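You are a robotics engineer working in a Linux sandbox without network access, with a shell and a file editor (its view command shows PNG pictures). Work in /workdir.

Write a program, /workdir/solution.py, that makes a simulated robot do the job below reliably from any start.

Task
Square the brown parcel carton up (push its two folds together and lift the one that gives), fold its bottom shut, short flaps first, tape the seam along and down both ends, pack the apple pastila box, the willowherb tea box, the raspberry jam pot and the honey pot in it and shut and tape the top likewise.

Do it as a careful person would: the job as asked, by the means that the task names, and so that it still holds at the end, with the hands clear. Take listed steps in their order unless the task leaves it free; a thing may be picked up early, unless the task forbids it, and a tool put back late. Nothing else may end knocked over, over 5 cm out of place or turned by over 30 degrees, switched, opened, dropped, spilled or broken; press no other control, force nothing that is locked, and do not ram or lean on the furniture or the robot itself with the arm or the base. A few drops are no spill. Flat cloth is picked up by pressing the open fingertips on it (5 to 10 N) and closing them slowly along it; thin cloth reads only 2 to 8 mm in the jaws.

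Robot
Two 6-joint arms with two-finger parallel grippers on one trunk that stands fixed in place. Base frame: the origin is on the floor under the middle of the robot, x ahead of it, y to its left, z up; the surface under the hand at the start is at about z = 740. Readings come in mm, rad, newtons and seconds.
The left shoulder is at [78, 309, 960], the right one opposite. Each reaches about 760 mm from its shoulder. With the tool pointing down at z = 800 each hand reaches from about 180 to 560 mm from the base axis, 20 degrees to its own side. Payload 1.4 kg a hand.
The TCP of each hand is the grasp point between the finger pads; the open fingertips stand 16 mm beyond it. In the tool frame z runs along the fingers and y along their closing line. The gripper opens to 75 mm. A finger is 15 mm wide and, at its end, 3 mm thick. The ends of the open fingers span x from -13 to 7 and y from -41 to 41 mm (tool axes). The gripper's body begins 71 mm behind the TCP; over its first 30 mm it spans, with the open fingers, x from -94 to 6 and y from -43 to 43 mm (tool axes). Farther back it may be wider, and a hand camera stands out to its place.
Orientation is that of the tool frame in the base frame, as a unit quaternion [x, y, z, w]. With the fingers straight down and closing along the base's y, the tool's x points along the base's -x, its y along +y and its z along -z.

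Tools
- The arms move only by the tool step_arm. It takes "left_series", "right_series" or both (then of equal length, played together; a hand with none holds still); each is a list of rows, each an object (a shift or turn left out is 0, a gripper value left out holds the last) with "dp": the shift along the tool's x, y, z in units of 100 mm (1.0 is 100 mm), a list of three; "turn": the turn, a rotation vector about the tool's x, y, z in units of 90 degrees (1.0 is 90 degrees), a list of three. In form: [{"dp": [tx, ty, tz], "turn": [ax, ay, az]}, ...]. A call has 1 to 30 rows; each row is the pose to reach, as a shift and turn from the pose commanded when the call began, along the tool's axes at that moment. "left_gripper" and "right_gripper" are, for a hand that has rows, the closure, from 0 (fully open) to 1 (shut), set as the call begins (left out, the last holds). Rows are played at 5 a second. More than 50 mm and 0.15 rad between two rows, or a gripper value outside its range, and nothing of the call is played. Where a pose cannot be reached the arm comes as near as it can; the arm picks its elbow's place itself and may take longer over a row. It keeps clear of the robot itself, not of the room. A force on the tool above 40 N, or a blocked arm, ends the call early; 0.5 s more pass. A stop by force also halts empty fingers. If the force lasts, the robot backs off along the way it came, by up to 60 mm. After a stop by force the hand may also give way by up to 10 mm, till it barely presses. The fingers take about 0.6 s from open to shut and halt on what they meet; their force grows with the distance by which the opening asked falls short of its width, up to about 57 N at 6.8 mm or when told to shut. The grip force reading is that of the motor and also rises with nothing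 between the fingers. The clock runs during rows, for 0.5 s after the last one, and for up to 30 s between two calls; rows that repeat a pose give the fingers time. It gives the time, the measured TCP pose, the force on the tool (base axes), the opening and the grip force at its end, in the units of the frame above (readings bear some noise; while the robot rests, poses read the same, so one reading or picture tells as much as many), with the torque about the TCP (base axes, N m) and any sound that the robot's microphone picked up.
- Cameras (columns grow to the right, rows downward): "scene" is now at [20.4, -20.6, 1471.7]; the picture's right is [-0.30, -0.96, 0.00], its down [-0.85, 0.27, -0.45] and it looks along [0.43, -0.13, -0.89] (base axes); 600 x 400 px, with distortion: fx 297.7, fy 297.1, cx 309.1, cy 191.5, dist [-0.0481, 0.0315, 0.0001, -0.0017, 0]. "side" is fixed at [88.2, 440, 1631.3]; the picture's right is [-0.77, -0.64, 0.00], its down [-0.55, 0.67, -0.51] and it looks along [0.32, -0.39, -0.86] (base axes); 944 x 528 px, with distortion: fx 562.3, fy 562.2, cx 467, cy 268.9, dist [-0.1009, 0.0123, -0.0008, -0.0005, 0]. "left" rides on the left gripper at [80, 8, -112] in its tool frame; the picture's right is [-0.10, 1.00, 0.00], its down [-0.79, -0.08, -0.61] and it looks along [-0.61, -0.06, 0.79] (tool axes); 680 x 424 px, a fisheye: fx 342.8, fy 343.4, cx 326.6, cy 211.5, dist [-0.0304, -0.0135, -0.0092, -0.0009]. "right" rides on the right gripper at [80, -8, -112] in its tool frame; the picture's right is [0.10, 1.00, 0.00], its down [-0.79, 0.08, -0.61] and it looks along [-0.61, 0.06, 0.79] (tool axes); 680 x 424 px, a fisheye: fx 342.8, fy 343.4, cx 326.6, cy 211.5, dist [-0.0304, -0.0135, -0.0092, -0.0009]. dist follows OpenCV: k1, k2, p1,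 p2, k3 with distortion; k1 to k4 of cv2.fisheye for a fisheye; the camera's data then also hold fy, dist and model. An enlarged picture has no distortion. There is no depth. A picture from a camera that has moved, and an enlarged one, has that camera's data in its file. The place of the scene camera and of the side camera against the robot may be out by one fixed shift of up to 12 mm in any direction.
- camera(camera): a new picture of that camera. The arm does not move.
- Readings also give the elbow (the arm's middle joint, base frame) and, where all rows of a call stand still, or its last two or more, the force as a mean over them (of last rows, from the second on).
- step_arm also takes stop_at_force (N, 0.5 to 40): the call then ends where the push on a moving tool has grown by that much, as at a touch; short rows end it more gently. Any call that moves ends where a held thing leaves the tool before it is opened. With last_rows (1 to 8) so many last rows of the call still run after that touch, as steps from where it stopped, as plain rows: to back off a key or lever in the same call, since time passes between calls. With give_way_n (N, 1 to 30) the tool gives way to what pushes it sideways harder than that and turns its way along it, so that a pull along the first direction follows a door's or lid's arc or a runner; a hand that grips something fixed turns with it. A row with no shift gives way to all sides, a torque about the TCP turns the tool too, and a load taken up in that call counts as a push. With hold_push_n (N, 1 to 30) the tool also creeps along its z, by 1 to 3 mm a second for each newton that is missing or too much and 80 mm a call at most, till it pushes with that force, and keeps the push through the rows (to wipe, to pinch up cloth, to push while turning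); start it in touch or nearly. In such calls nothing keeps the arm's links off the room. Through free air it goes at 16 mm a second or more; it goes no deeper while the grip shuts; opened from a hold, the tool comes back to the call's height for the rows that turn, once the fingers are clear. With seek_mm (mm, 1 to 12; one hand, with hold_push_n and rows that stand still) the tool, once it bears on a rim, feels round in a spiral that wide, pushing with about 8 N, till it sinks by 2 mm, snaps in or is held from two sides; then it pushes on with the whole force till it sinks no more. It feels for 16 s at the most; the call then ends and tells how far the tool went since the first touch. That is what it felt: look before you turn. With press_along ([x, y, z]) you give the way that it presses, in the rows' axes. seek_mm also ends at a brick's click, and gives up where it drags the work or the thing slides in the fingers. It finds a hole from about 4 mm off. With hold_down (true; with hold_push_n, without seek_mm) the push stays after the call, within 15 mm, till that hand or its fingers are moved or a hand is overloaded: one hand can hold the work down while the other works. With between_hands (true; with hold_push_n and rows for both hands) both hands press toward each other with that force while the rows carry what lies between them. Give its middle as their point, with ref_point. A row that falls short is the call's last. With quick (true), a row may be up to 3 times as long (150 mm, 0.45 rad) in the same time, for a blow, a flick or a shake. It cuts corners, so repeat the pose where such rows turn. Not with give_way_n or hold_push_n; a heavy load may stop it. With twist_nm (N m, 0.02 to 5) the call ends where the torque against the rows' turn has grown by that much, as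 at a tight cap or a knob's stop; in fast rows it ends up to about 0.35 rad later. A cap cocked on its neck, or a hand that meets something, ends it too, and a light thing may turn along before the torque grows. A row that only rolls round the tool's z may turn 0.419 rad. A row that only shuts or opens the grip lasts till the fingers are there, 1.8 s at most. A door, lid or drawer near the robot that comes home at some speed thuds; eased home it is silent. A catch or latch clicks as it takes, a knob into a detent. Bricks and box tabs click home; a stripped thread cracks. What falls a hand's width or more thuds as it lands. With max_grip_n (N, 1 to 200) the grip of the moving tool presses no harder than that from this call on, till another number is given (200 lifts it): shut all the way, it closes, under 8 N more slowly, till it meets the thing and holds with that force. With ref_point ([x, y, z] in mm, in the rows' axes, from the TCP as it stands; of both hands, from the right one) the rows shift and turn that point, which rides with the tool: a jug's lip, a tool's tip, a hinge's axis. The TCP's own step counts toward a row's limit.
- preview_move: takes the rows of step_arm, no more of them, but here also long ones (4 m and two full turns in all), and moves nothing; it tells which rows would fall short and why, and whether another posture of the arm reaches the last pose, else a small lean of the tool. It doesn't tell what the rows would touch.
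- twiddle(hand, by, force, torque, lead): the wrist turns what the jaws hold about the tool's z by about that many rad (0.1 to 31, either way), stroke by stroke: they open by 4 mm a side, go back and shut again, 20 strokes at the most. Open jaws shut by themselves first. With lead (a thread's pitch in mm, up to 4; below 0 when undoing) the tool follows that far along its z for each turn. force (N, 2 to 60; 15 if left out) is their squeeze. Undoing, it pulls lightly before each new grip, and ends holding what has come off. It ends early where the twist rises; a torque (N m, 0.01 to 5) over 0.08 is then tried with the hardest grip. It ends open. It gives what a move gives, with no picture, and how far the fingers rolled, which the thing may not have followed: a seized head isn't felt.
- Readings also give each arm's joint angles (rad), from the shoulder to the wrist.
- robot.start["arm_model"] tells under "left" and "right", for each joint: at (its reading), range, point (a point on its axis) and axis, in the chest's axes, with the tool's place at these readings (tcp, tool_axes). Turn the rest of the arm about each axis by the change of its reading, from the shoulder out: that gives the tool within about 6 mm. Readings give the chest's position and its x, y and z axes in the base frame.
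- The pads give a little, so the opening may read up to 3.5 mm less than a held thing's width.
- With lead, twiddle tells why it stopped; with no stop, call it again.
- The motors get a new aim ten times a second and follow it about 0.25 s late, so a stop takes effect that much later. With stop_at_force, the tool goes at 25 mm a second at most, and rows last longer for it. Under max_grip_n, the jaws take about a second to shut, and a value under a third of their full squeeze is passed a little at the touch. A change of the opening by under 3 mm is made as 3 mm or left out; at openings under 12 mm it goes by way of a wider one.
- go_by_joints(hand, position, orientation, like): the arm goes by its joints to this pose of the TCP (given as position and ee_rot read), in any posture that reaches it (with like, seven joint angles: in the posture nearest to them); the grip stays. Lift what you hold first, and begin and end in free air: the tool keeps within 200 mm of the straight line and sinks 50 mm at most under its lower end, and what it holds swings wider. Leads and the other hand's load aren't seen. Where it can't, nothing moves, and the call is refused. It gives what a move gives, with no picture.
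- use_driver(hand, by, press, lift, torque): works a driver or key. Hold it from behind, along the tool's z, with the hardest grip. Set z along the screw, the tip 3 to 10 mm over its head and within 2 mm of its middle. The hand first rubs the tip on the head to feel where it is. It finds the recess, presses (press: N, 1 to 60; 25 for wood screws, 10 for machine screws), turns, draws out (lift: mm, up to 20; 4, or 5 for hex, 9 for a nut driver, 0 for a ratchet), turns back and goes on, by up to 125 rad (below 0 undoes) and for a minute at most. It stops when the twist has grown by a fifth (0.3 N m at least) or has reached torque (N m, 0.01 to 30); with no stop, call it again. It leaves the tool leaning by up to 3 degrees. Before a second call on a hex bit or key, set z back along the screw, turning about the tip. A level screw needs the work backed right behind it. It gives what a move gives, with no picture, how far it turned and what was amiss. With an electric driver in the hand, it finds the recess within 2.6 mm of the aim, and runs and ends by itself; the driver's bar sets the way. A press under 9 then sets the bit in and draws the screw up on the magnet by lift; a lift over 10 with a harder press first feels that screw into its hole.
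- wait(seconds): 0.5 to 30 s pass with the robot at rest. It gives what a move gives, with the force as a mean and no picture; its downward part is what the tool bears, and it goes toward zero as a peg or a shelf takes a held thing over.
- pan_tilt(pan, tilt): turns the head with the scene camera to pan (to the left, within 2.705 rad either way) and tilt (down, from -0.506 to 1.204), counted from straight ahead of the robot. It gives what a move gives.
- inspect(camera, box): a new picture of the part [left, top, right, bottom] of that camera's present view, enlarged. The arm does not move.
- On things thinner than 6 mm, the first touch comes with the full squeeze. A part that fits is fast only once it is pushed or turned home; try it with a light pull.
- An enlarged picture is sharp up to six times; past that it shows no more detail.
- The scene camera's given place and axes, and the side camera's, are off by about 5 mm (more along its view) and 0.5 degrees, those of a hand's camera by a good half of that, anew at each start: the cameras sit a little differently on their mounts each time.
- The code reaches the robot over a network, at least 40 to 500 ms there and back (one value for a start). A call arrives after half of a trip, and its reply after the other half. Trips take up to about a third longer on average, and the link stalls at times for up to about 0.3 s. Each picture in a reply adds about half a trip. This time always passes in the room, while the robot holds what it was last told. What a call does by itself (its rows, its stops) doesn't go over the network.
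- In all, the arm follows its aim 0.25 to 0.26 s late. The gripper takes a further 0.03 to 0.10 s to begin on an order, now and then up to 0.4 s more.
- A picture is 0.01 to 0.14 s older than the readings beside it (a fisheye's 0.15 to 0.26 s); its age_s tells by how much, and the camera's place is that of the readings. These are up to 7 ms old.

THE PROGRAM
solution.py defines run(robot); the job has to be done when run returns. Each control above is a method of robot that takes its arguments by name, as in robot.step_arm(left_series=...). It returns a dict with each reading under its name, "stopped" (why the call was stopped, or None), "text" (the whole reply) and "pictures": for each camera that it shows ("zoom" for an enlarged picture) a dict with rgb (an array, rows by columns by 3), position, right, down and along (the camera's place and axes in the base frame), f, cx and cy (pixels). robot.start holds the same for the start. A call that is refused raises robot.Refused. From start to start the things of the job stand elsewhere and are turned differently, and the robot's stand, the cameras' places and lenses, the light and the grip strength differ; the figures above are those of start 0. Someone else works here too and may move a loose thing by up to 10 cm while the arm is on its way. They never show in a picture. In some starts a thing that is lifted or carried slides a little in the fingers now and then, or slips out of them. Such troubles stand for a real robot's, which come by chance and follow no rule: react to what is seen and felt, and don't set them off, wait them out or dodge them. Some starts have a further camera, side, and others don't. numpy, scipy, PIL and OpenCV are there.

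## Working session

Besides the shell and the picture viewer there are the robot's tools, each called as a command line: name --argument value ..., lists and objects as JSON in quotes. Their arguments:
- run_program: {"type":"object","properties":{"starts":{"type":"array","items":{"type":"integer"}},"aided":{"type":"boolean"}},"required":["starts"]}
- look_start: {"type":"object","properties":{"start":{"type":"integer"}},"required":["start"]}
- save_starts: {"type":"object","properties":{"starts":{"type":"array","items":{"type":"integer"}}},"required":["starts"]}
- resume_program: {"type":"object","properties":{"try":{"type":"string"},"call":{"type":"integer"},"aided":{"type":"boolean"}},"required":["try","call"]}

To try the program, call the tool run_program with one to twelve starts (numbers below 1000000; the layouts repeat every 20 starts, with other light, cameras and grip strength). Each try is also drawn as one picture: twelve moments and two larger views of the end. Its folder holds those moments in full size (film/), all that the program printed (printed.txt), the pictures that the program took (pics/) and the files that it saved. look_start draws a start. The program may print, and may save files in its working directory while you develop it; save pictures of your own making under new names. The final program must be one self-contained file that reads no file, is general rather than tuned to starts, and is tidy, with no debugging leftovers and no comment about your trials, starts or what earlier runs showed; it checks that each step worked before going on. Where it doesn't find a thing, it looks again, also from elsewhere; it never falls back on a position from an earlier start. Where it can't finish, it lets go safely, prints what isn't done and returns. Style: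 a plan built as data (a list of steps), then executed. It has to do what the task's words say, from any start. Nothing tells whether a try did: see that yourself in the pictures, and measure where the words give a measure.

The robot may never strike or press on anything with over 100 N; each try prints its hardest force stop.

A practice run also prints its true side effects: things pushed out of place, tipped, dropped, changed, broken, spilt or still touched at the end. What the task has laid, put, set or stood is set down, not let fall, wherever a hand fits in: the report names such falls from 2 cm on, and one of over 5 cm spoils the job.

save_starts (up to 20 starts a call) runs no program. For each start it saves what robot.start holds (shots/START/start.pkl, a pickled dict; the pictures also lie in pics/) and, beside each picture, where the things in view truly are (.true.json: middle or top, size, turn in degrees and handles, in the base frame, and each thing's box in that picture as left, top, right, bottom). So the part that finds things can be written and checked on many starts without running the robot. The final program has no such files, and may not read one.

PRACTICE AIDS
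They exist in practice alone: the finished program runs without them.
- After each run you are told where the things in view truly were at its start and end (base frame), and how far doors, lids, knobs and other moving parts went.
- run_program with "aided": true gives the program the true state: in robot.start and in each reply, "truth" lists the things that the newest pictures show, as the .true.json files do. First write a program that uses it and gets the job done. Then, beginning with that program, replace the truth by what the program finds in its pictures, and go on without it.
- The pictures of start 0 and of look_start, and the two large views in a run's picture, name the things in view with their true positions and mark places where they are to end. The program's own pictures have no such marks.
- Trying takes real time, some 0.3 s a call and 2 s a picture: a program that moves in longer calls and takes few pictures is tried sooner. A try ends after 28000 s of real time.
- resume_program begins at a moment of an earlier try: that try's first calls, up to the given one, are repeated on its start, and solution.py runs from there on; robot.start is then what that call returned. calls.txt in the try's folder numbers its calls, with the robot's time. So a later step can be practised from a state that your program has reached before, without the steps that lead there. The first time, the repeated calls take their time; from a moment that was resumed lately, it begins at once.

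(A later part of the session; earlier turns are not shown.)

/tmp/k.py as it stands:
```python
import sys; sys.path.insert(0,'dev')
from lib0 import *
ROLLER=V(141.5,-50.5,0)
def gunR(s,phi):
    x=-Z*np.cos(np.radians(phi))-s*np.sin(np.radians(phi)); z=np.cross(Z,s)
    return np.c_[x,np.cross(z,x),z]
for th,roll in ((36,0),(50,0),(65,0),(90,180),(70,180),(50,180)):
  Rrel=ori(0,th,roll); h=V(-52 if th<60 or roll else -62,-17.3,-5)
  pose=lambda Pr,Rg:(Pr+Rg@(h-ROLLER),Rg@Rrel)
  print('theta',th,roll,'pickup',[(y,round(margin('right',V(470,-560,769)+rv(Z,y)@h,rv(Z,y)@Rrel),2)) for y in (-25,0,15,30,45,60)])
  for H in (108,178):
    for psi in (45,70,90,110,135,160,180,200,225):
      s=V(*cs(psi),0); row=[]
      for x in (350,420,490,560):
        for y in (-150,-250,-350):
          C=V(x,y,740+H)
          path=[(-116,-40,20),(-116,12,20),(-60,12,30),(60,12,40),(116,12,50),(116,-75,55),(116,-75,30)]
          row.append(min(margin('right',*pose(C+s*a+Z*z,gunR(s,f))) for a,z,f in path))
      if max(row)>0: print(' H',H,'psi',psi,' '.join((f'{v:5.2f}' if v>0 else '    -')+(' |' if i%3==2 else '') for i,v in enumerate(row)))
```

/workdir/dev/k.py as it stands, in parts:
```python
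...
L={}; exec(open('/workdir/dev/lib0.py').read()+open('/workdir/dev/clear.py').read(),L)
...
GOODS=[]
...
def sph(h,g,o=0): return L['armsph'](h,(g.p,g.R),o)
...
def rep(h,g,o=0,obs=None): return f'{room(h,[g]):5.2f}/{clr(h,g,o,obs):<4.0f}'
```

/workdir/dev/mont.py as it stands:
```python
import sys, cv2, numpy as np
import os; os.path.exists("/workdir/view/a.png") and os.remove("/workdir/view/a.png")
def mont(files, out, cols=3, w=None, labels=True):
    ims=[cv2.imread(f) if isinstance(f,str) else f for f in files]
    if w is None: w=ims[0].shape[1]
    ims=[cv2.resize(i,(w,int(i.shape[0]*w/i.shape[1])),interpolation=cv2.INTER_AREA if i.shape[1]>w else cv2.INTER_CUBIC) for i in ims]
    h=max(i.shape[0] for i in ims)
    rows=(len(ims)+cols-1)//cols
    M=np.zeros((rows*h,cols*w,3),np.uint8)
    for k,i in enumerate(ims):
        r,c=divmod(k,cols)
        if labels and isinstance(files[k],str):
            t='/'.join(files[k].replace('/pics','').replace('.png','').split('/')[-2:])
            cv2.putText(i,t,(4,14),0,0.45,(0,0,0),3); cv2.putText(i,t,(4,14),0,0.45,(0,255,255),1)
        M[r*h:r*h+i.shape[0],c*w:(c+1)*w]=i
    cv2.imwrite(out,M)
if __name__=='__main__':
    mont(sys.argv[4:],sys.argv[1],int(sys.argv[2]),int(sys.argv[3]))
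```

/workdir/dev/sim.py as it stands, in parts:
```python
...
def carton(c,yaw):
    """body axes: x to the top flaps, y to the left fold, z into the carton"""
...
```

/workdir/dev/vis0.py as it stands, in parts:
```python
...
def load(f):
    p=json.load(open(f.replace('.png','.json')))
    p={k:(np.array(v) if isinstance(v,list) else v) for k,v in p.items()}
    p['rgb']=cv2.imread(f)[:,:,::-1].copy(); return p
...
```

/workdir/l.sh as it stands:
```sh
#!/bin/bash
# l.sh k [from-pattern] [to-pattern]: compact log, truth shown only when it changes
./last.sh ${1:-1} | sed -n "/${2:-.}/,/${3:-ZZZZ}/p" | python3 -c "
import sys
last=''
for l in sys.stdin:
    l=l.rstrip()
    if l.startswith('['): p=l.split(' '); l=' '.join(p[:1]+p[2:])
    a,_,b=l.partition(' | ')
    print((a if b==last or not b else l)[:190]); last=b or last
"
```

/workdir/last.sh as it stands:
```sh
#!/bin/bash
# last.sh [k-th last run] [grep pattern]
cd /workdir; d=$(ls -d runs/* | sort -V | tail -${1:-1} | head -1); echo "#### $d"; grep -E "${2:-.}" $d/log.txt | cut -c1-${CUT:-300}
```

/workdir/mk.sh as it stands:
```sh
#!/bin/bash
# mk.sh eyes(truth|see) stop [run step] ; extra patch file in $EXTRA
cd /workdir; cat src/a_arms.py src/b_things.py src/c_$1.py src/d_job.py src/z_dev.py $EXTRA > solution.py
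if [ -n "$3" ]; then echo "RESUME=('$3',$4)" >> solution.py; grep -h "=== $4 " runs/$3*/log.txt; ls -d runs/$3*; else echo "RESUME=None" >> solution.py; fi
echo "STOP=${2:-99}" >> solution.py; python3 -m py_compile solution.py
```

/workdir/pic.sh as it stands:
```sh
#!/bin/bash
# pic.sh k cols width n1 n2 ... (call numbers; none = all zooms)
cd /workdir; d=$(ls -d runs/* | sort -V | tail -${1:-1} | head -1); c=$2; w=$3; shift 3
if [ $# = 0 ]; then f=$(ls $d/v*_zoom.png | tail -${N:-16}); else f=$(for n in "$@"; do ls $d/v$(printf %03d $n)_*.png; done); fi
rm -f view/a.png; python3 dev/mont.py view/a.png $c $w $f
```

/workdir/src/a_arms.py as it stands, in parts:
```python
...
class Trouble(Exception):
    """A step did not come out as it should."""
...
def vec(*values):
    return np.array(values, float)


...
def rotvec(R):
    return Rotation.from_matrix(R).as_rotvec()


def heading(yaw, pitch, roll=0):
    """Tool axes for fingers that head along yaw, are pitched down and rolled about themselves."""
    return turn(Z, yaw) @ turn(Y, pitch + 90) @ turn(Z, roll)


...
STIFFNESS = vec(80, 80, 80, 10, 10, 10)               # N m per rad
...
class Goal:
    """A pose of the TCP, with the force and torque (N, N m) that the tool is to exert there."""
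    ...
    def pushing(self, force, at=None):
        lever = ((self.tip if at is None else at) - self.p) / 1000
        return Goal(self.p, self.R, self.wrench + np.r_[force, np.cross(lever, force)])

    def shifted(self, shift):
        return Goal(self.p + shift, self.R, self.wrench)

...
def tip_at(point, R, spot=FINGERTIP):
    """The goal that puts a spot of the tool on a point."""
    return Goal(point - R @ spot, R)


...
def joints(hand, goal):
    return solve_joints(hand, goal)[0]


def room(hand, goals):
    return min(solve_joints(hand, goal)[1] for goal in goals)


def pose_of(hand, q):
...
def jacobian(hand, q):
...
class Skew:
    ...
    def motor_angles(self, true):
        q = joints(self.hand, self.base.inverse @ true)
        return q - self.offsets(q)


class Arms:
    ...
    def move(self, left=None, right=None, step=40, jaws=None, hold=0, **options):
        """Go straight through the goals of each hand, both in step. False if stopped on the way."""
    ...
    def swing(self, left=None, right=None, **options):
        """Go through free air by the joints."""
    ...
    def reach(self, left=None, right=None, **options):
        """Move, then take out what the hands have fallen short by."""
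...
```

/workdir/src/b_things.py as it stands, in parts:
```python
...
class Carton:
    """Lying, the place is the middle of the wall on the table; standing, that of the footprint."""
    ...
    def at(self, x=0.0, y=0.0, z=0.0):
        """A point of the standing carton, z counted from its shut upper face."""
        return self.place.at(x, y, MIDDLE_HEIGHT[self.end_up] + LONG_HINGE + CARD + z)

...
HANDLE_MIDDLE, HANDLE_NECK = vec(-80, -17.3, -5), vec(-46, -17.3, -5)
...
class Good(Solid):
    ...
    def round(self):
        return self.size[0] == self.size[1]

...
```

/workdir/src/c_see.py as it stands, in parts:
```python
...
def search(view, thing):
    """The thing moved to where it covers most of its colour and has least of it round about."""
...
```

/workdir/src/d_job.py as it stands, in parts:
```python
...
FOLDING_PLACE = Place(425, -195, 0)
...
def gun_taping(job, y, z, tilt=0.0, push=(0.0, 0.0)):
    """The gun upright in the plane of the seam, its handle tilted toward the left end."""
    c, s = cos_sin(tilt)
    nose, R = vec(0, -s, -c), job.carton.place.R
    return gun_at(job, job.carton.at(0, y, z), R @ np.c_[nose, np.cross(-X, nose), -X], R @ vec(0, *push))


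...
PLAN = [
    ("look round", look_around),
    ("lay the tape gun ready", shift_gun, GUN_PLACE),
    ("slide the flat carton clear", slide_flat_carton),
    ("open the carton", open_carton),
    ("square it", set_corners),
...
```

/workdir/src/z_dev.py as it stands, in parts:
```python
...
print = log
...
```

resume_program --try "063_start2" --call 152 --aided true

```text
start 2: the program ran to its end; ended at 428 s after 40 calls; force stops 0; side effects: none; picture: runs/064_start2/film.png
truly, at the start (base frame, mm): brown parcel carton middle [441.0, -173.0, 742.0], turned -102.0 degrees; apple pastila box middle [530.0, 130.0, 765.0], turned -86.0 degrees; brown parcel carton inside top [398.0, -164.0, 813.0], turned -102.0 degrees; willowherb tea box middle [613.0, 136.0, 783.0], turned -86.0 degrees; raspberry jam pot middle [439.0, 168.0, 785.0], turned -86.0 degrees; honey pot middle [445.0, 80.0, 785.0], turned -86.0 degrees; brown parcel carton left bottom flap middle [367.0, -127.0, 748.0], turned to 0.0 degrees (shut 90.0, open 0.0); brown parcel carton front bottom flap middle [357.0, -155.0, 742.0], turned to 0.0 degrees (shut 90.0, open 0.0); brown parcel carton back bottom flap middle [328.0, -292.0, 751.0], turned to 0.0 degrees (shut 90.0, open 0.0); brown parcel carton left wall middle [448.0, -144.0, 748.0], turned to 2.0 degrees (shut 90.0, open 0.0); brown parcel carton right bottom flap middle [326.0, -323.0, 744.0], turned to -0.0 degrees (shut 90.0, open 0.0); brown parcel carton back wall middle [412.0, -310.0, 751.0], turned to 178.0 degrees (shut 90.0, open 0.0); brown parcel carton right wall middle [406.0, -340.0, 744.0], turned to 2.0 degrees (shut 90.0, open 0.0); brown parcel carton left top flap middle [528.0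, -161.0, 748.0], turned to 0.0 degrees (shut 90.0, open 0.0); brown parcel carton front top flap middle [526.0, -191.0, 742.0], turned to 0.0 degrees (shut 90.0, open 0.0); parcel goods board middle [522.0, 129.0, 744.0], turned -86.0 degrees
truly, at the end (base frame, mm): brown parcel carton middle [349.0, -189.0, 861.0], turned -90.0 degrees; apple pastila box middle [530.0, 130.0, 765.0], turned -86.0 degrees; brown parcel carton inside top [421.0, -189.0, 906.0], turned -90.0 degrees; willowherb tea box middle [613.0, 136.0, 783.0], turned -86.0 degrees; raspberry jam pot middle [439.0, 168.0, 785.0], turned -86.0 degrees; honey pot middle [445.0, 80.0, 785.0], turned -86.0 degrees; red tape gun middle [425.0, -614.0, 769.0], turned 37.0 degrees; radio tuning knob middle [392.0, -802.0, 946.0], turned to 0.0 degrees (shut 0.0, open 270.0); radio volume knob middle [438.0, -802.0, 946.0], turned to 0.0 degrees (shut 0.0, open 270.0); radio middle [490.0, -854.0, 986.0], turned -180.0 degrees; brown parcel carton right wall middle [421.0, -291.0, 861.0], turned to 89.6 degrees (shut 90.0, open 0.0); brown parcel carton right top flap middle [421.0, -291.0, 779.0], turned to -0.0 degrees (shut 90.0, open 0.0); pink balsam middle [742.0, -835.0, 976.0], turned 90.0 degrees; brown parcel carton right bottom flap middle [421.0, -256.0, 908.0], turned to 90.0 degrees (shut 90.0, open 0.0)
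truly, parts that move: brown parcel carton left bottom flap turns from 90 (shut) to 0 (open) degrees: 0 at the start, 0 to 91.6 on the way, 90 at the end; brown parcel carton front bottom flap turns from 90 (shut) to 0 (open) degrees: 0 at the start, -2.5 to 90.4 on the way, 90.3 at the end; brown parcel carton back bottom flap turns from 90 (shut) to 0 (open) degrees: 0 at the start, 0 to 90.3 on the way, 90.3 at the end; brown parcel carton left wall turns from 90 (shut) to 0 (open) degrees: 2 at the start, 2 to 89.7 on the way, 89.6 at the end; brown parcel carton right bottom flap turns from 90 (shut) to 0 (open) degrees: -0 at the start, -0 to 97 on the way, 90 at the end; brown parcel carton back wall turns from 90 (shut) to 0 (open) degrees: 178 at the start, 90.2 to 178 on the way, 90.4 at the end; brown parcel carton right wall turns from 90 (shut) to 0 (open) degrees: 2 at the start, 2 to 89.7 on the way, 89.6 at the end; brown parcel carton left top flap turns from 90 (shut) to 0 (open) degrees: 0 at the start, 0 to 0 on the way, 0 at the end
```

```bash
cd /workdir && ./l.sh 1; N=4 ./pic.sh 1 2 640
```

```text
#### runs/064_start2
=== 12 @152 tape the bottom seam t=330 cpu=1
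[153] L(422,-126,1002) e(-3,0,2) F(0,0,-1) o74 R(449,-489,1121) e(0,-1,-2) F(1,-1,-2) o22 | c(351,-194,861) y0 t90 bb36 fb41 lb86 lw90 rb85
[154] see carton (424,-195,1) err(1,-1,1) k89 f(83,86,36,42) 0.8/0.88
[155] L(426,-140,981) e(0,0,1) F(0,0,0) o74
[156] L(426,-143,956) e(0,-3,11) F(1,-1,2) o74 | c(352,-194,861) y0 t90 bb46 fb55 lb87 lw90 rb87
[157] L(427,-144,957) e(1,-4,12) F(3,-1,3) o50 | c(352,-194,861) y0 t90 bb54 fb62 lb88 lw90 rb88
[158] L(422,-141,917) e(-1,-1,2) F(1,0,20) o50 | c(352,-194,861) y0 t90 bb90 fb90 lb90 lw90 rb90
[159] see carton (424,-195,1) err(0,-1,1) k90 f(90,90,90,90) 0.8/0.87
[160] R(447,-363,1046) e(-1,0,-1) F(1,-1,-4) o22
[161] R(446,-344,1047) e(-1,0,0) F(2,-6,-4) o22 | c(352,-193,861) y0 t90 bb90 fb90 lb90 lw90 rb90
[162] R(446,-341,1091) e(-1,-1,-2) F(1,-5,-6) o22 | c(352,-193,861) y0 t90 bb90 fb90 lb90 lw90 rb90 heard: rip
[163] R(447,-320,1121) e(0,-1,0) F(0,-2,-5) o22 | c(352,-193,861) y0 t90 bb90 fb90 lb90 lw90 rb90
[164] R(446,-318,1116) e(0,-2,2) F(1,-1,3) o22 | c(352,-193,861) y0 t90 bb90 fb90 lb90 lw90 rb90 heard: rip
[165] R(446,-274,1116) e(0,-4,0) F(-2,-1,2) o22
[166] L(420,36,981) e(-2,0,-4) F(0,0,0) o50 | c(352,-193,861) y0 t90 bb90 fb90 lb90 lw90 rb90
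[167] L(280,480,964) e(-3,-2,0) F(1,1,0) o50
[168] R(446,-136,1117) e(1,-4,1) F(-1,-2,0) o22 | c(352,-193,861) y0 t90 bb90 fb90 lb90 lw90 rb90 heard: rip, rip, rip
[169] R(446,-134,1126) e(1,-2,2) F(1,0,-6) o22 | c(352,-193,861) y0 t90 bb90 fb90 lb90 lw90 rb90
=== 13 @169 tape down its left end t=370 cpu=1
[170] R(442,118,975) e(0,-2,5) F(-2,-2,-2) o22 | c(352,-193,861) y0 t90 bb90 fb90 lb90 lw90
[171] R(442,118,950) e(0,-1,5) F(0,0,-4) o22
[172] R(442,120,945) e(0,0,1) F(-1,-3,-3) o22
[173] L(500,181,1097) e(0,1,-3) F(-2,1,0) o36
[174] L(420,-185,985) e(0,0,0) F(0,0,-1) o36 | c(352,-193,861) y0 t90 bb90 fb90 lb90 lw90 rb90
[175] L(417,-179,932) e(-3,1,7) F(-1,-1,14) o36 | c(352,-193,861) y0 t90 bb90 fb90 lb90 lw90 rb90 left hand out of reach, approached as far as the arm can: row 9 (row 9: the arm would meet t
[176] R(441,102,934) e(-1,-6,-11) F(0,7,-6) o22 | c(352,-194,861) y0 t90 bb90 fb90 lb90 lw90 rb90 heard: rip
[177] R(440,101,938) e(-2,0,-7) F(1,9,-6) o22 | c(353,-195,861) y0 t90 bb90 fb90 lb90 lw90 rb90
[178] R(441,101,897) e(-1,1,1) F(-1,2,-2) o22 | c(353,-195,861) y0 t90 bb90 fb90 lb90 lw90 rb90 heard: rip
[179] R(441,109,896) e(-1,1,0) F(-1,-3,-3) o22 | c(353,-195,861) y0 t90 bb90 fb90 lb90 lw90 rb90
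[180] L(504,174,1081) e(4,-6,-19) F(1,-1,0) o36 | c(349,-189,861) y0 t90 bb90 fb90 lb90 lw90
[181] L(272,497,1060) e(-11,16,96) F(-2,-2,-2) o36
[182] R(445,-44,1153) e(1,4,1) F(1,2,-4) o22 | c(349,-189,861) y0 t90 bb90 fb90 lb90 lw90 rb90 heard: snap
[183] R(452,-380,1169) e(4,-3,-3) F(-2,2,-5) o22 | c(349,-189,861) y0 t90 bb90 fb90 lb90 lw90 rb90
[184] see carton (421,-191,1) err(0,-1,1) k89 f(90,90,90,90) 1.0/0.85
=== 14 @184 put the tape gun down t=409 cpu=1
[185] R(446,-485,1160) e(0,-1,-2) F(0,1,-4) o22 | c(349,-189,861) y0 t90 bb90 fb90 lb90 rb90 rw90
[186] R(395,-664,870) e(0,-2,2) F(3,-1,-4) o22 | c(349,-189,861) y0 t90 rb90 rw90
[187] R(394,-665,770) e(0,-3,2) F(0,1,-3) o22
[188] R(394,-665,750) e(0,-3,2) F(-2,2,2) o22
[189] R(396,-664,750) e(1,-2,2) F(-1,-1,0) o62
[190] R(393,-663,855) e(-1,-1,-3) F(0,1,-1) o62
=== 15 @190 tip the carton on its side t=424 cpu=1
```

View /workdir/view/a.png

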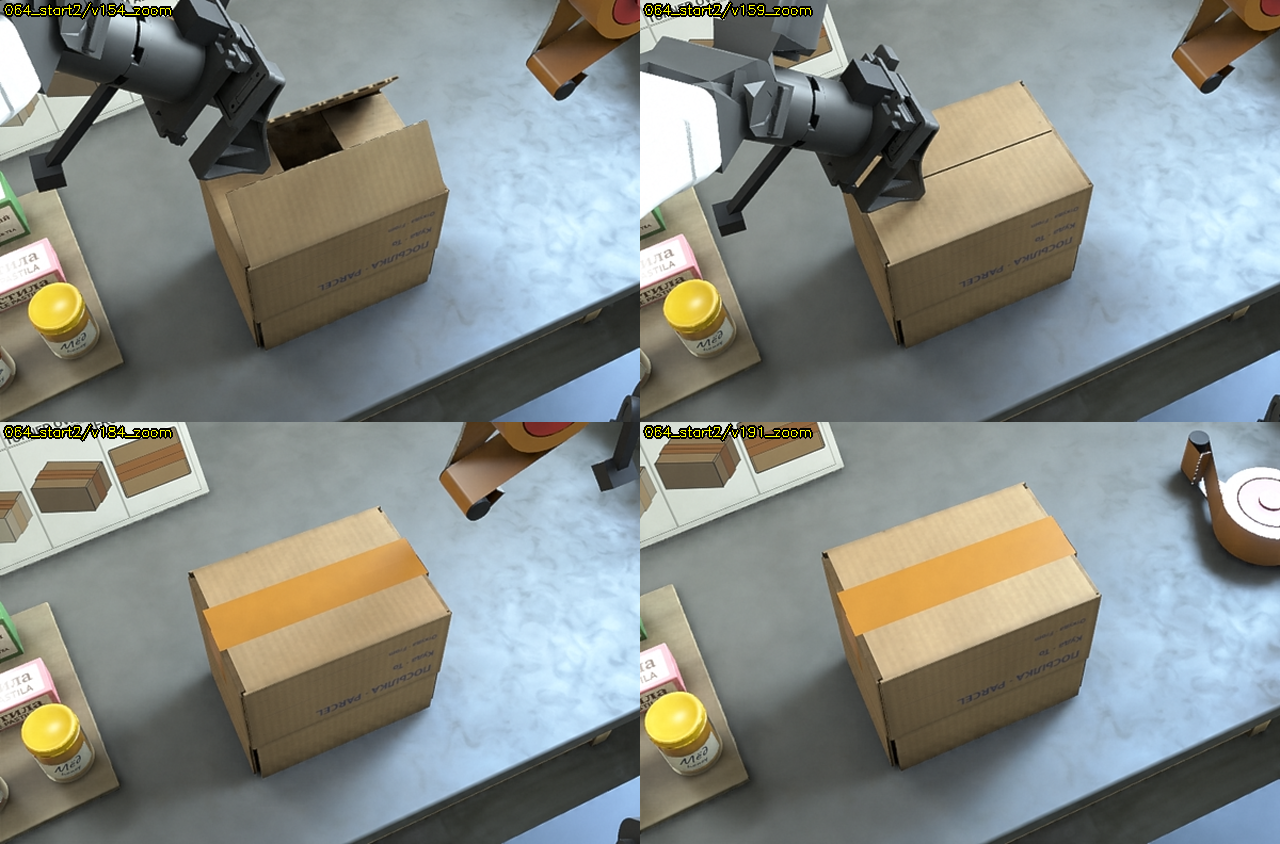

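```bash
cd /workdir && ls runs/064_start2 runs/064_start2/film | head -60 | tr '\n' ' '; grep -n "^175\|^ *175\|^23" runs/064_start2/calls.txt | cut -c1-600; grep -h "out of reach" runs/0*/log.txt | grep -o "out of reach.*" | sed 's/[0-9]\+/N/g' | sort | uniq -c | sort -rn | head; grep -rh "out of reach" runs/0*/printed.txt | head -3 | cut -c1-600
```

```text
runs/064_start2: calls.pkl calls.txt ck12.pkl ck13.pkl ck14.pkl ck15.pkl film film.png log.txt pics printed.txt solution.py v154_zoom.png v159_zoom.png v184_zoom.png v191_zoom.png  runs/064_start2/film: 00_219s.png 01_233s.png 02_256s.png 03_270s.png 04_296s.png 05_313s.png 06_329s.png 07_348s.png 08_368s.png 09_389s.png 10_411s.png 11_428s.png 23:23 44.7 s camera
175:175 387.4 s step_arm
      8 out of reach, approached as far as the arm can: row N (row N: the arm would meet the robot's body; short by N.N mm and 
      3 out of reach, approached as far as the arm can: row N (row N: the arm would meet the robot's body; short by N.N mm and N.N rad)"]
      2 out of reach, approached as far as the arm can: row N (row N: the arm would meet the robot's body; short by N.N mm and N
      2 out of reach, approached as far as the arm can: row N (row N: the arm would meet the other arm; short by N.N mm and N.N
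   >> ['right hand out of reach, approached as far as the arm can: row 11 (row 11: joint 4 at its end (1 is at the shoulder); short by 10.0 mm and 0.017 rad)']
   >> ['right hand out of reach, approached as far as the arm can: row 2 (row 2: joint 4 at its end (1 is at the shoulder); short by 8.0 mm and 0.0 rad)']
   >> ['right hand out of reach, approached as far as the arm can: row 3 (row 3: joint 4 at its end (1 is at the shoulder); short by 7.0 mm and 0.0 rad)']
```

View /workdir/runs/064_start2/film.png

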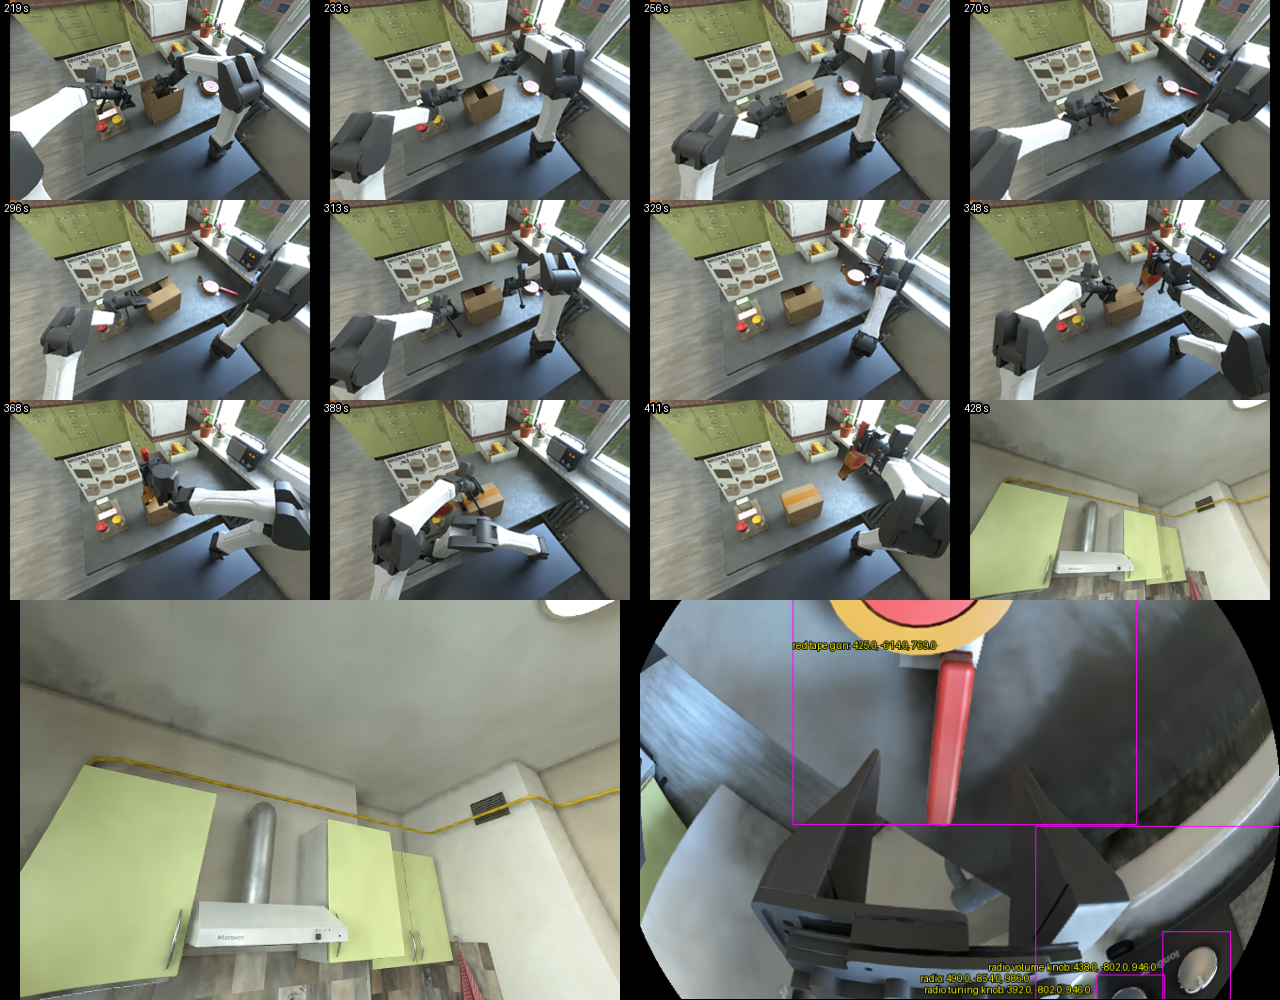

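```bash
cd /workdir && cat dev/clear.py dev/k.py; grep -h "out of reach" runs/064_start2/log.txt | cut -c150-400; python3 - <<'E'
import pickle
C=pickle.load(open('/workdir/runs/064_start2/calls.pkl','rb'))
for c in C:
    if c['n']==175: print({k:v for k,v in c.items() if k!='truth'})
E
```

```text
"""sphere model of arms and gun, for clearances"""
def seg(a,b,r,name,n=None):
    n=n or int(np.linalg.norm(b-a)/(r*.7))+2
    return [(a+(b-a)*t,r,name) for t in np.linspace(0,1,n)]
def armsph(h,pose,opening=0):
    p,R=pose; q=ik(h,p,R); e=V(np.cos(q[0]),np.sin(q[0]),0); fp=q[1]+q[2]-np.pi/2; pitch=fp+q[3]
    S=BASE[h]+20*e; E=S+L1*(np.sin(q[1])*e+np.cos(q[1])*Z); f=np.cos(fp)*e-np.sin(fp)*Z; n=np.sin(fp)*e+np.cos(fp)*Z
    W4=E+245*f+60*n; W5=W4+74*(np.cos(pitch)*e-np.sin(pitch)*Z); t=lambda *a: p+R@V(*a)
    o=seg(S,E,40,'upper')+seg(E+60*n+30*f,W4,38,'fore')+seg(W4,W5,42,'wrist')+seg(W5,t(-44,0,-90),33,'body')
    for y in(-33,0,33): o+=seg(t(-82,y,-78),t(-6,y,-78),14,'plate')
    for s in(-1,1):
        y=s*opening/2; o+=seg(t(0,y,12),t(-10,y+5*s,-20),6,'finger')+seg(t(-8,y+13*s,-48),t(-82,y+13*s,-58),14,'heel')
    return o+seg(t(0,0,-119),t(72,0,-119),7,'stalk')+[(t(83,0,-119),18,'cam')]
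def gunsph(Pr,Rg):
    t=lambda *a: Pr+Rg@(V(*a)-ROLLER)
    o=seg(t(-150,-17,0),t(-32,-17,0),16,'handle')+seg(t(141.5,-50.5,-20),t(141.5,-50.5,20),12,'roller')
    for a in range(0,360,30): o.append((t(35.5+28*cs(a)[0],7.5+28*cs(a)[1],0),33,'roll'))
    return o
def gap(A,B):
    a=np.array([x[0] for x in A]); b=np.array([x[0] for x in B])
    D=np.linalg.norm(a[:,None]-b[None],axis=2)-np.array([x[1] for x in A])[:,None]-np.array([x[1] for x in B])[None]
    i,j=np.unravel_index(D.argmin(),D.shape); return round(float(D[i,j])),A[i][2],B[j][2]
import sys, json, glob, numpy as np
L={}; exec(open('/workdir/dev/lib0.py').read()+open('/workdir/dev/clear.py').read(),L)
exec(''.join(open(f'/workdir/src/{f}.py').read() for f in ('a_arms','b_things','c_see','d_job')))
np.set_printoptions(precision=1,suppress=True,linewidth=200)
GOODS=[]
for n in range(20):
    T={t['name']:t for f in glob.glob(f'/workdir/shots/{n}/pics/*.true.json') for t in json.load(open(f))['things']}
    for k in ('apple pastila box','willowherb tea box','raspberry jam pot','honey pot'):
        t=T[k]; R=turn(Z,t['yaw']); a,b,c=t['size']; f=.7 if a==b else 1
        GOODS+=[(np.array(t['centre'])+R@np.array([i*(a/2-10)*f,j*(b/2-10)*f,c/2-10]),12,k[:5]) for i in(-1,0,1) for j in(-1,1)]
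GUN=[(GUN_PLACE.at(35.5+45*np.cos(a),7.5+45*np.sin(a),48),10,'gun') for a in np.arange(0,6.3,.3)]+[(GUN_PLACE.at(140,-40,48),15,'gun')]
def sph(h,g,o=0): return L['armsph'](h,(g.p,g.R),o)
def clr(h,g,o=0,obs=None):
    try: A=sph(h,g,o)
    except TypeError: return -99
    return min(L['gap'](A,GOODS+GUN if obs is None else obs)[0], min(round(max(c[0]-160,c[2]-850)-r) for c,r,nm in A), min(round(c[2]-740-r) for c,r,nm in A if nm!='finger'))
def rep(h,g,o=0,obs=None): return f'{room(h,[g]):5.2f}/{clr(h,g,o,obs):<4.0f}'
ed as far as the arm can: row 9 (row 9: the arm would meet the other arm; short by 24.0 mm and 0.0
{'stopped': None, 'clock': 387.4, 'left_position': [408.3, -185.7, 945.8], 'left_ee_rot': [-0.055, 0.939, -0.273, 0.204], 'left_ft_force': [-0.8, -0.8, 14.0], 'left_ft_torque': [0.21, 0.06, 0.02], 'left_opening': 36.1, 'left_finger_force': 0.0, 'left_joint angles': [0.89, 0.794, 0.0, 1.012, 0.639, 1.583, 1.004], 'left_elbow': [190.9, 138.0, 1145.0], 'left hand out of reach, approached as far as the arm can': 'row 9 (row 9: the arm would meet the other arm; short by 24.0 mm and 0.07 rad)', 'right_position': [427.8, 125.7, 944.8], 'right_ee_rot': [-0.491, 0.506, -0.491, 0.511], 'right_ft_force': [-1.2, -3.0, -2.2], 'right_ft_torque': [0.28, -0.02, 0.02], 'right_opening': 21.7, 'right_finger_force': 58.1, 'right_joint angles': [1.166, 0.993, 0.0, 1.504, -0.939, 2.731, -1.546], 'right_elbow': [155.1, -78.1, 1103.9], "left joints allow a turn about the tool's z of": [0.0, -1.047], 'chest position': [-0.2, 0.1, 960.2], 'chest axes': [[1.0, 0.0, 0.0002], [0.0, 1.0, -0.0001], [-0.0002, 0.0001, 1.0]], 'head pan, tilt': [-0.421, 0.92], 'n': 175, 'call': 'step_arm'}
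```

```bash
cd /workdir && cat > dev/h1.py <<'E'
exec(open('/workdir/dev/k.py').read())
class J: pass
job=J(); job.gun_grasp=Goal(HANDLE_NECK, heading(180, 90))
def cmd(h,g):
    q=joints(h,g); return pose_of(h,q+jacobian(h,q).T@g.wrench/STIFFNESS)
def rs(g,gun=True):
    A=sph('right',g,22); Rg=g.R@job.gun_grasp.R.T
    return A+(L['gunsph'](g.p+Rg@(ROLLER-job.gun_grasp.p),Rg) if gun else [])
CARDS=[(np.array([700+(z-740)*.3,y,z]),10,'card') for y in range(-175,260,30) for z in range(760,1050,30)]
E
cat > /tmp/a.py <<'E'
exec(open('/workdir/dev/h1.py').read())
import itertools
for end in('bottom','top'):
    job.carton=Carton(FOLDING_PLACE,end,90)
    G=[gun_taping(job,116,z,88,(-4.3,0)) for z in(-10,-58)]+[gun_taping(job,128,-10,88)]
    print(end,[rep('right',g,22,GOODS) for g in G],[L['gap'](rs(g),GOODS) for g in G],[room('right',[cmd('right',g)]) for g in G])
    RC=sum([rs(cmd('right',g),False) for g in G],[]); RT=sum([rs(g) for g in G],[])
    def ev(x,y,yaw,pitch,roll,F=13):
        g=tip_at(job.carton.at(x,y,10),heading(yaw,pitch,roll)).pushing(-Z*F); c=cmd('left',g)
        r=room('left',[g,c,g.shifted(Z*60)])
        if r<0.02: return None
        return L['gap'](sph('left',c,37),RC),L['gap'](sph('left',g,37),RT+CARDS),round(r,2)
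    print(ev(-5,15,-52,52,-58))
    R=[]
    for a in itertools.product((-5,25,50),(-15,15,45),(-100,-85,-70,-55),(30,40,50),(-100,-80,-58,0)):
        e=ev(*a)
        if e: R.append((min(e[0][0],e[1][0]),a,e))
    R.sort(key=lambda r:-r[0])
    for x in(-5,25,50):
        for r in [r for r in R if r[1][0]==x][:4]: print(r)
E
python3 /tmp/a.py
```

```text
bottom [' 0.37/54  ', ' 0.37/29  ', ' 0.36/54  '] [(75, 'plate', 'raspb'), (29, 'plate', 'raspb'), (75, 'plate', 'raspb')] [np.float64(0.30311787806759627), np.float64(0.3031178780675967), np.float64(0.36271861272315364)]
((33, 'fore', 'fore'), (44, 'heel', 'roller'), np.float64(0.07))
(36, (-5, 15, -55, 50, -58), ((36, 'fore', 'fore'), (42, 'heel', 'roller'), np.float64(0.14)))
(35, (-5, -15, -70, 40, -58), ((35, 'fore', 'fore'), (39, 'wrist', 'roll'), np.float64(0.19)))
(32, (-5, -15, -70, 50, -100), ((32, 'upper', 'fore'), (32, 'heel', 'roller'), np.float64(0.03)))
(31, (-5, 15, -70, 50, -80), ((50, 'upper', 'fore'), (31, 'wrist', 'roll'), np.float64(0.08)))
(33, (25, 15, -55, 50, -80), ((49, 'fore', 'fore'), (33, 'wrist', 'roll'), np.float64(0.1)))
(30, (25, -15, -55, 40, -58), ((30, 'fore', 'fore'), (44, 'wrist', 'roll'), np.float64(0.2)))
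(29, (25, -15, -55, 50, -100), ((31, 'upper', 'fore'), (29, 'heel', 'roller'), np.float64(0.05)))
(28, (25, -15, -55, 40, -80), ((32, 'fore', 'fore'), (28, 'wrist', 'roll'), np.float64(0.33)))
(27, (50, -15, -55, 40, -80), ((38, 'upper', 'fore'), (27, 'wrist', 'roll'), np.float64(0.17)))
(27, (50, -15, -55, 40, -58), ((27, 'upper', 'fore'), (43, 'wrist', 'roll'), np.float64(0.04)))
(22, (50, 15, -55, 40, -58), ((52, 'fore', 'fore'), (22, 'wrist', 'roll'), np.float64(0.23)))
(21, (50, 15, -55, 50, -100), ((47, 'upper', 'fore'), (21, 'wrist', 'roll'), np.float64(0.08)))
top [' 0.37/11  ', ' 0.34/-15 ', ' 0.36/11  '] [(11, 'plate', 'raspb'), (-32, 'roll', 'honey'), (11, 'plate', 'raspb')] [np.float64(0.3031178780675967), np.float64(0.3031178780675967), np.float64(0.3627186127231541)]
((27, 'fore', 'fore'), (44, 'fore', 'fore'), np.float64(0.36))
(41, (-5, 15, -70, 50, -58), ((43, 'fore', 'fore'), (41, 'heel', 'roller'), np.float64(0.24)))
(36, (-5, 15, -85, 50, -80), ((39, 'upper', 'fore'), (36, 'heel', 'roller'), np.float64(0.04)))
(33, (-5, -15, -85, 40, -58), ((33, 'upper', 'fore'), (42, 'wrist', 'roll'), np.float64(0.14)))
(32, (-5, -15, -70, 40, -58), ((32, 'fore', 'fore'), (39, 'wrist', 'roll'), np.float64(0.44)))
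(41, (25, 15, -55, 50, -58), ((41, 'fore', 'fore'), (42, 'heel', 'roller'), np.float64(0.23)))
(39, (25, -15, -70, 40, -58), ((39, 'upper', 'fore'), (40, 'wrist', 'roll'), np.float64(0.23)))
(37, (25, 15, -70, 50, -58), ((37, 'upper', 'fore'), (41, 'heel', 'roller'), np.float64(0.03)))
(35, (25, 15, -70, 50, -80), ((47, 'upper', 'fore'), (35, 'wrist', 'roll'), np.float64(0.14)))
(37, (50, -15, -55, 40, -58), ((37, 'fore', 'fore'), (43, 'wrist', 'roll'), np.float64(0.27)))
(37, (50, 15, -55, 50, -58), ((37, 'upper', 'fore'), (43, 'heel', 'roller'), np.float64(0.06)))
(36, (50, 15, -55, 50, -80), ((48, 'upper', 'fore'), (36, 'wrist', 'roll'), np.float64(0.19)))
(31, (50, -15, -55, 50, -100), ((31, 'upper', 'fore'), (41, 'heel', 'roller'), np.float64(0.14)))
```

```bash
cd /workdir && cat > /tmp/p.py <<'E'

def probe(job):
    import itertools, re
    arms, gun = job.arms, partial(gun_taping, job)
    high = tip_at(vec(500, 180, 1100), heading(-15, 30, -55))
    arms.move(right=[gun(100, 25, 45), gun(112, 22, 88), gun(128, 15, 88)], step=12)
    arms.reach(right=gun(122, -12, 88), step=10)
    arms.swing(left=high, jaws={"left": 37})
    arms.move(left=tip_at(job.carton.at(-5, 10, 170), heading(-52, 32, -58)))
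    out = []
    for a in itertools.product((-5, 30), (-15, 15, 40), (-85, -70, -55, -45), (40, 47, 54, 61), (-100, -80, -58, -30)):
        g = tip_at(job.carton.at(a[0], a[1], 10), heading(*a[2:]))
        def cmd(g):
            return pose_of('left', arms.skew['left'].motor_angles(g) + jacobian('left', joints('left', g)).T @ g.wrench / STIFFNESS)
        if room('left', [g, g.shifted(Z * 25)]) < 0.02: continue
        rows = [cmd(g.shifted(Z * h)) for h in (25, 12)] + [cmd(g.pushing(-Z * f)) for f in range(0, 28, 1)]
        b = arms.command['left']
        r = job.arms.robot.robot.preview_move(left_series=[{"dp": (b.R.T @ (w.p - b.p) / 100).tolist(), "turn": (rotvec(b.R.T @ w.R) / (np.pi / 2)).tolist()} for w in rows])
        out.append((a, r['text'], [(w.p, w.R) for w in rows], {k: v for k, v in r.items() if k not in ('text', 'truth', 'pictures')}))
    pickle.dump((out, (arms.command['right'].p, arms.command['right'].R)), open('prev.pkl', 'wb'))
    raise Trouble('done')
PLAN[13] = ('probe', probe)
E
EXTRA=/tmp/p.py ./mk.sh see 15 064_start2 13
```

```text
=== 13 @169 tape down its left end t=370 cpu=1
runs/064_start2
```

resume_program --try "064_start2" --call 169 --aided true

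```text
start 2: the program ran to its end; ended at 435 s after 216 calls; force stops 0; side effects: parcel gun is still touched; picture: runs/065_start2/film.png
truly, at the start (base frame, mm): brown parcel carton middle [441.0, -173.0, 742.0], turned -102.0 degrees; apple pastila box middle [530.0, 130.0, 765.0], turned -86.0 degrees; brown parcel carton inside top [398.0, -164.0, 813.0], turned -102.0 degrees; willowherb tea box middle [613.0, 136.0, 783.0], turned -86.0 degrees; raspberry jam pot middle [439.0, 168.0, 785.0], turned -86.0 degrees; honey pot middle [445.0, 80.0, 785.0], turned -86.0 degrees; brown parcel carton left bottom flap middle [367.0, -127.0, 748.0], turned to 0.0 degrees (shut 90.0, open 0.0); brown parcel carton front bottom flap middle [357.0, -155.0, 742.0], turned to 0.0 degrees (shut 90.0, open 0.0); brown parcel carton back bottom flap middle [328.0, -292.0, 751.0], turned to 0.0 degrees (shut 90.0, open 0.0); brown parcel carton left wall middle [448.0, -144.0, 748.0], turned to 2.0 degrees (shut 90.0, open 0.0); brown parcel carton right bottom flap middle [326.0, -323.0, 744.0], turned to -0.0 degrees (shut 90.0, open 0.0); brown parcel carton back wall middle [412.0, -310.0, 751.0], turned to 178.0 degrees (shut 90.0, open 0.0); brown parcel carton right wall middle [406.0, -340.0, 744.0], turned to 2.0 degrees (shut 90.0, open 0.0); brown parcel carton left top flap middle [528.0, -161.0, 748.0], turned to 0.0 degrees (shut 90.0, open 0.0); brown parcel carton front top flap middle [526.0, -191.0, 742.0], turned to 0.0 degrees (shut 90.0, open 0.0); parcel goods board middle [522.0, 129.0, 744.0], turned -86.0 degrees
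truly, at the end (base frame, mm): brown parcel carton middle [352.0, -193.0, 861.0], turned -90.0 degrees; apple pastila box middle [530.0, 130.0, 765.0], turned -86.0 degrees; brown parcel carton inside top [424.0, -193.0, 906.0], turned -90.0 degrees; willowherb tea box middle [613.0, 136.0, 783.0], turned -86.0 degrees; raspberry jam pot middle [439.0, 168.0, 785.0], turned -86.0 degrees; honey pot middle [445.0, 80.0, 785.0], turned -86.0 degrees; red tape gun middle [420.0, 70.0, 952.0], turned -90.0 degrees; brown parcel carton front bottom flap middle [388.0, -193.0, 912.0], turned to 90.3 degrees (shut 90.0, open 0.0); brown parcel carton back bottom flap middle [460.0, -193.0, 912.0], turned to 90.3 degrees (shut 90.0, open 0.0); brown parcel carton left bottom flap middle [423.0, -127.0, 908.0], turned to 90.0 degrees (shut 90.0, open 0.0); brown parcel carton right bottom flap middle [424.0, -259.0, 908.0], turned to 90.0 degrees (shut 90.0, open 0.0); parcel goods board middle [522.0, 129.0, 744.0], turned -86.0 degrees; brown parcel carton left wall middle [423.0, -91.0, 861.0], turned to 89.6 degrees (shut 90.0, open 0.0); brown parcel carton back wall middle [496.0, -193.0, 861.0], turned to 90.4 degrees (shut 90.0, open 0.0); brown parcel carton right wall middle [424.0, -295.0, 861.0], turned to 89.6 degrees (shut 90.0, open 0.0); brown parcel carton left top flap middle [423.0, -91.0, 779.0], turned to 0.0 degrees (shut 90.0, open 0.0)
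truly, parts that move: brown parcel carton left bottom flap turns from 90 (shut) to 0 (open) degrees: 0 at the start, 0 to 90 on the way, 90 at the end; brown parcel carton front bottom flap turns from 90 (shut) to 0 (open) degrees: 0 at the start, 0 to 90.4 on the way, 90.3 at the end; brown parcel carton back bottom flap turns from 90 (shut) to 0 (open) degrees: 0 at the start, 0 to 90.3 on the way, 90.3 at the end; brown parcel carton left wall turns from 90 (shut) to 0 (open) degrees: 2 at the start, 2 to 89.7 on the way, 89.6 at the end; brown parcel carton right bottom flap turns from 90 (shut) to 0 (open) degrees: -0 at the start, -0 to 90 on the way, 90 at the end; brown parcel carton back wall turns from 90 (shut) to 0 (open) degrees: 178 at the start, 90.3 to 178 on the way, 90.4 at the end; brown parcel carton right wall turns from 90 (shut) to 0 (open) degrees: 2 at the start, 2 to 89.7 on the way, 89.6 at the end; brown parcel carton left top flap turns from 90 (shut) to 0 (open) degrees: 0 at the start, 0 to 0 on the way, 0 at the end
```

```bash
cd /workdir && ./l.sh 1; cat > /tmp/a.py <<'E'
exec(open('/workdir/dev/h1.py').read())
import pickle,re
out,rc=pickle.load(open(glob.glob('/workdir/runs/065*/prev.pkl')[0],'rb'))
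print(len(out)); print(out[0][1][:900]); print(list(out[0][3]))
RC=rs(Goal(*rc),False); R=[]
for a,t,rows,_ in out:
    m=re.search(r'row (\d+): ([^;]*)',t); k=int(m[1]) if m else 31
    R.append((k-3,a,m and m[2][-12:],L['gap'](sph('left',Goal(*rows[min(k,30)-1]),37),RC)))
R.sort(key=lambda r:-r[0])
for r in R[:22]+R[22::8]: print(*r)
E
python3 /tmp/a.py
```

```text
#### runs/065_start2
=== 13 @169 probe t=370 cpu=1
[170] R(442,118,975) e(0,-2,5) F(-1,-3,-4) o22 | c(352,-193,861) y0 t90 bb90 fb90 lb90 lw90
[171] R(442,113,946) e(0,-1,4) F(0,-1,-4) o22
[172] R(441,113,943) e(0,-1,0) F(0,1,-2) o22
[173] L(500,181,1096) e(0,1,-4) F(1,0,0) o36
[174] L(419,-185,1087) e(0,0,2) F(-3,4,-2) o36 | c(352,-193,861) y0 t90 bb90 fb90 lb90 lw90 rb90
TROUBLE done
209
left hand would fall short: row 12, 13, 14, 15, 16, 17, 18, 19, 20, 21, 22, 23, 24, 25, 26, 27, 28, 29, 30 (row 12: the arm would meet the other arm; short by 3.0 mm and 0.017 rad; no clear posture reaches the last pose from here)
['stopped', 'left hand would fall short']
28 (-5, 40, -85, 40, -100) None (42, 'wrist', 'cam')
28 (-5, 40, -85, 40, -80) None (50, 'fore', 'cam')
28 (-5, 40, -85, 40, -58) None (37, 'cam', 'cam')
28 (-5, 40, -85, 40, -30) None (36, 'cam', 'cam')
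28 (-5, 40, -70, 40, -80) None (6, 'wrist', 'cam')
28 (-5, 40, -70, 40, -58) None (15, 'wrist', 'cam')
28 (-5, 40, -70, 40, -30) None (20, 'wrist', 'cam')
28 (-5, 40, -70, 47, -100) None (16, 'wrist', 'cam')
28 (-5, 40, -70, 47, -80) None (30, 'wrist', 'cam')
28 (-5, 40, -70, 47, -58) None (43, 'wrist', 'cam')
28 (-5, 40, -70, 54, -100) None (40, 'wrist', 'cam')
28 (-5, 40, -55, 40, -58) None (-11, 'wrist', 'cam')
28 (-5, 40, -55, 40, -30) None (6, 'wrist', 'cam')
28 (-5, 40, -55, 47, -80) None (2, 'wrist', 'cam')
28 (-5, 40, -55, 47, -58) None (19, 'wrist', 'cam')
28 (-5, 40, -55, 54, -100) None (12, 'wrist', 'cam')
28 (-5, 40, -45, 47, -80) None (-4, 'wrist', 'cam')
28 (-5, 40, -45, 47, -58) None (14, 'wrist', 'cam')
28 (-5, 40, -45, 54, -100) None (4, 'wrist', 'cam')
28 (30, 40, -70, 40, -100) None (28, 'wrist', 'cam')
28 (30, 40, -70, 40, -80) None (38, 'wrist', 'cam')
28 (30, 40, -70, 40, -58) None (46, 'wrist', 'cam')
28 (30, 40, -70, 40, -30) None (43, 'cam', 'cam')
27 (-5, 15, -70, 40, -100) he other arm (4, 'wrist', 'cam')
27 (30, 40, -55, 54, -100) he other arm (40, 'wrist', 'cam')
25 (30, 40, -55, 47, -58) he other arm (44, 'fore', 'fore')
24 (30, 40, -45, 47, -58) he other arm (34, 'fore', 'fore')
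23 (30, 15, -45, 40, -100) he other arm (-1, 'wrist', 'cam')
21 (-5, 40, -55, 54, -58) he other arm (36, 'fore', 'fore')
20 (-5, 40, -45, 40, -80) he other arm (-10, 'wrist', 'cam')
19 (-5, 40, -85, 47, -80) he other arm (51, 'upper', 'fore')
17 (-5, 40, -55, 40, -100) he other arm (-13, 'wrist', 'cam')
15 (-5, 15, -85, 40, -30) he other arm (35, 'cam', 'cam')
14 (-5, 40, -55, 54, -30) he other arm (35, 'fore', 'fore')
13 (30, -15, -55, 40, -100) he other arm (30, 'fore', 'fore')
12 (30, 40, -85, 40, -100) he other arm (53, 'upper', 'wrist')
10 (-5, 15, -45, 54, -100) he other arm (27, 'fore', 'fore')
9 (-5, 15, -55, 61, -100) he other arm (39, 'fore', 'fore')
8 (30, -15, -55, 40, -58) he other arm (36, 'fore', 'fore')
7 (30, 15, -55, 47, -30) he other arm (39, 'upper', 'fore')
5 (-5, -15, -55, 40, -80) he other arm (25, 'fore', 'fore')
4 (30, -15, -70, 47, -100) he other arm (37, 'upper', 'fore')
1 (-5, 15, -45, 54, -30) he other arm (28, 'fore', 'fore')
-1 (-5, -15, -55, 47, -30) he other arm (26, 'fore', 'fore')
-2 (-5, -15, -45, 40, -100) he other arm (17, 'fore', 'fore')
-2 (-5, 40, -45, 40, -100) he other arm (31, 'fore', 'fore')
```

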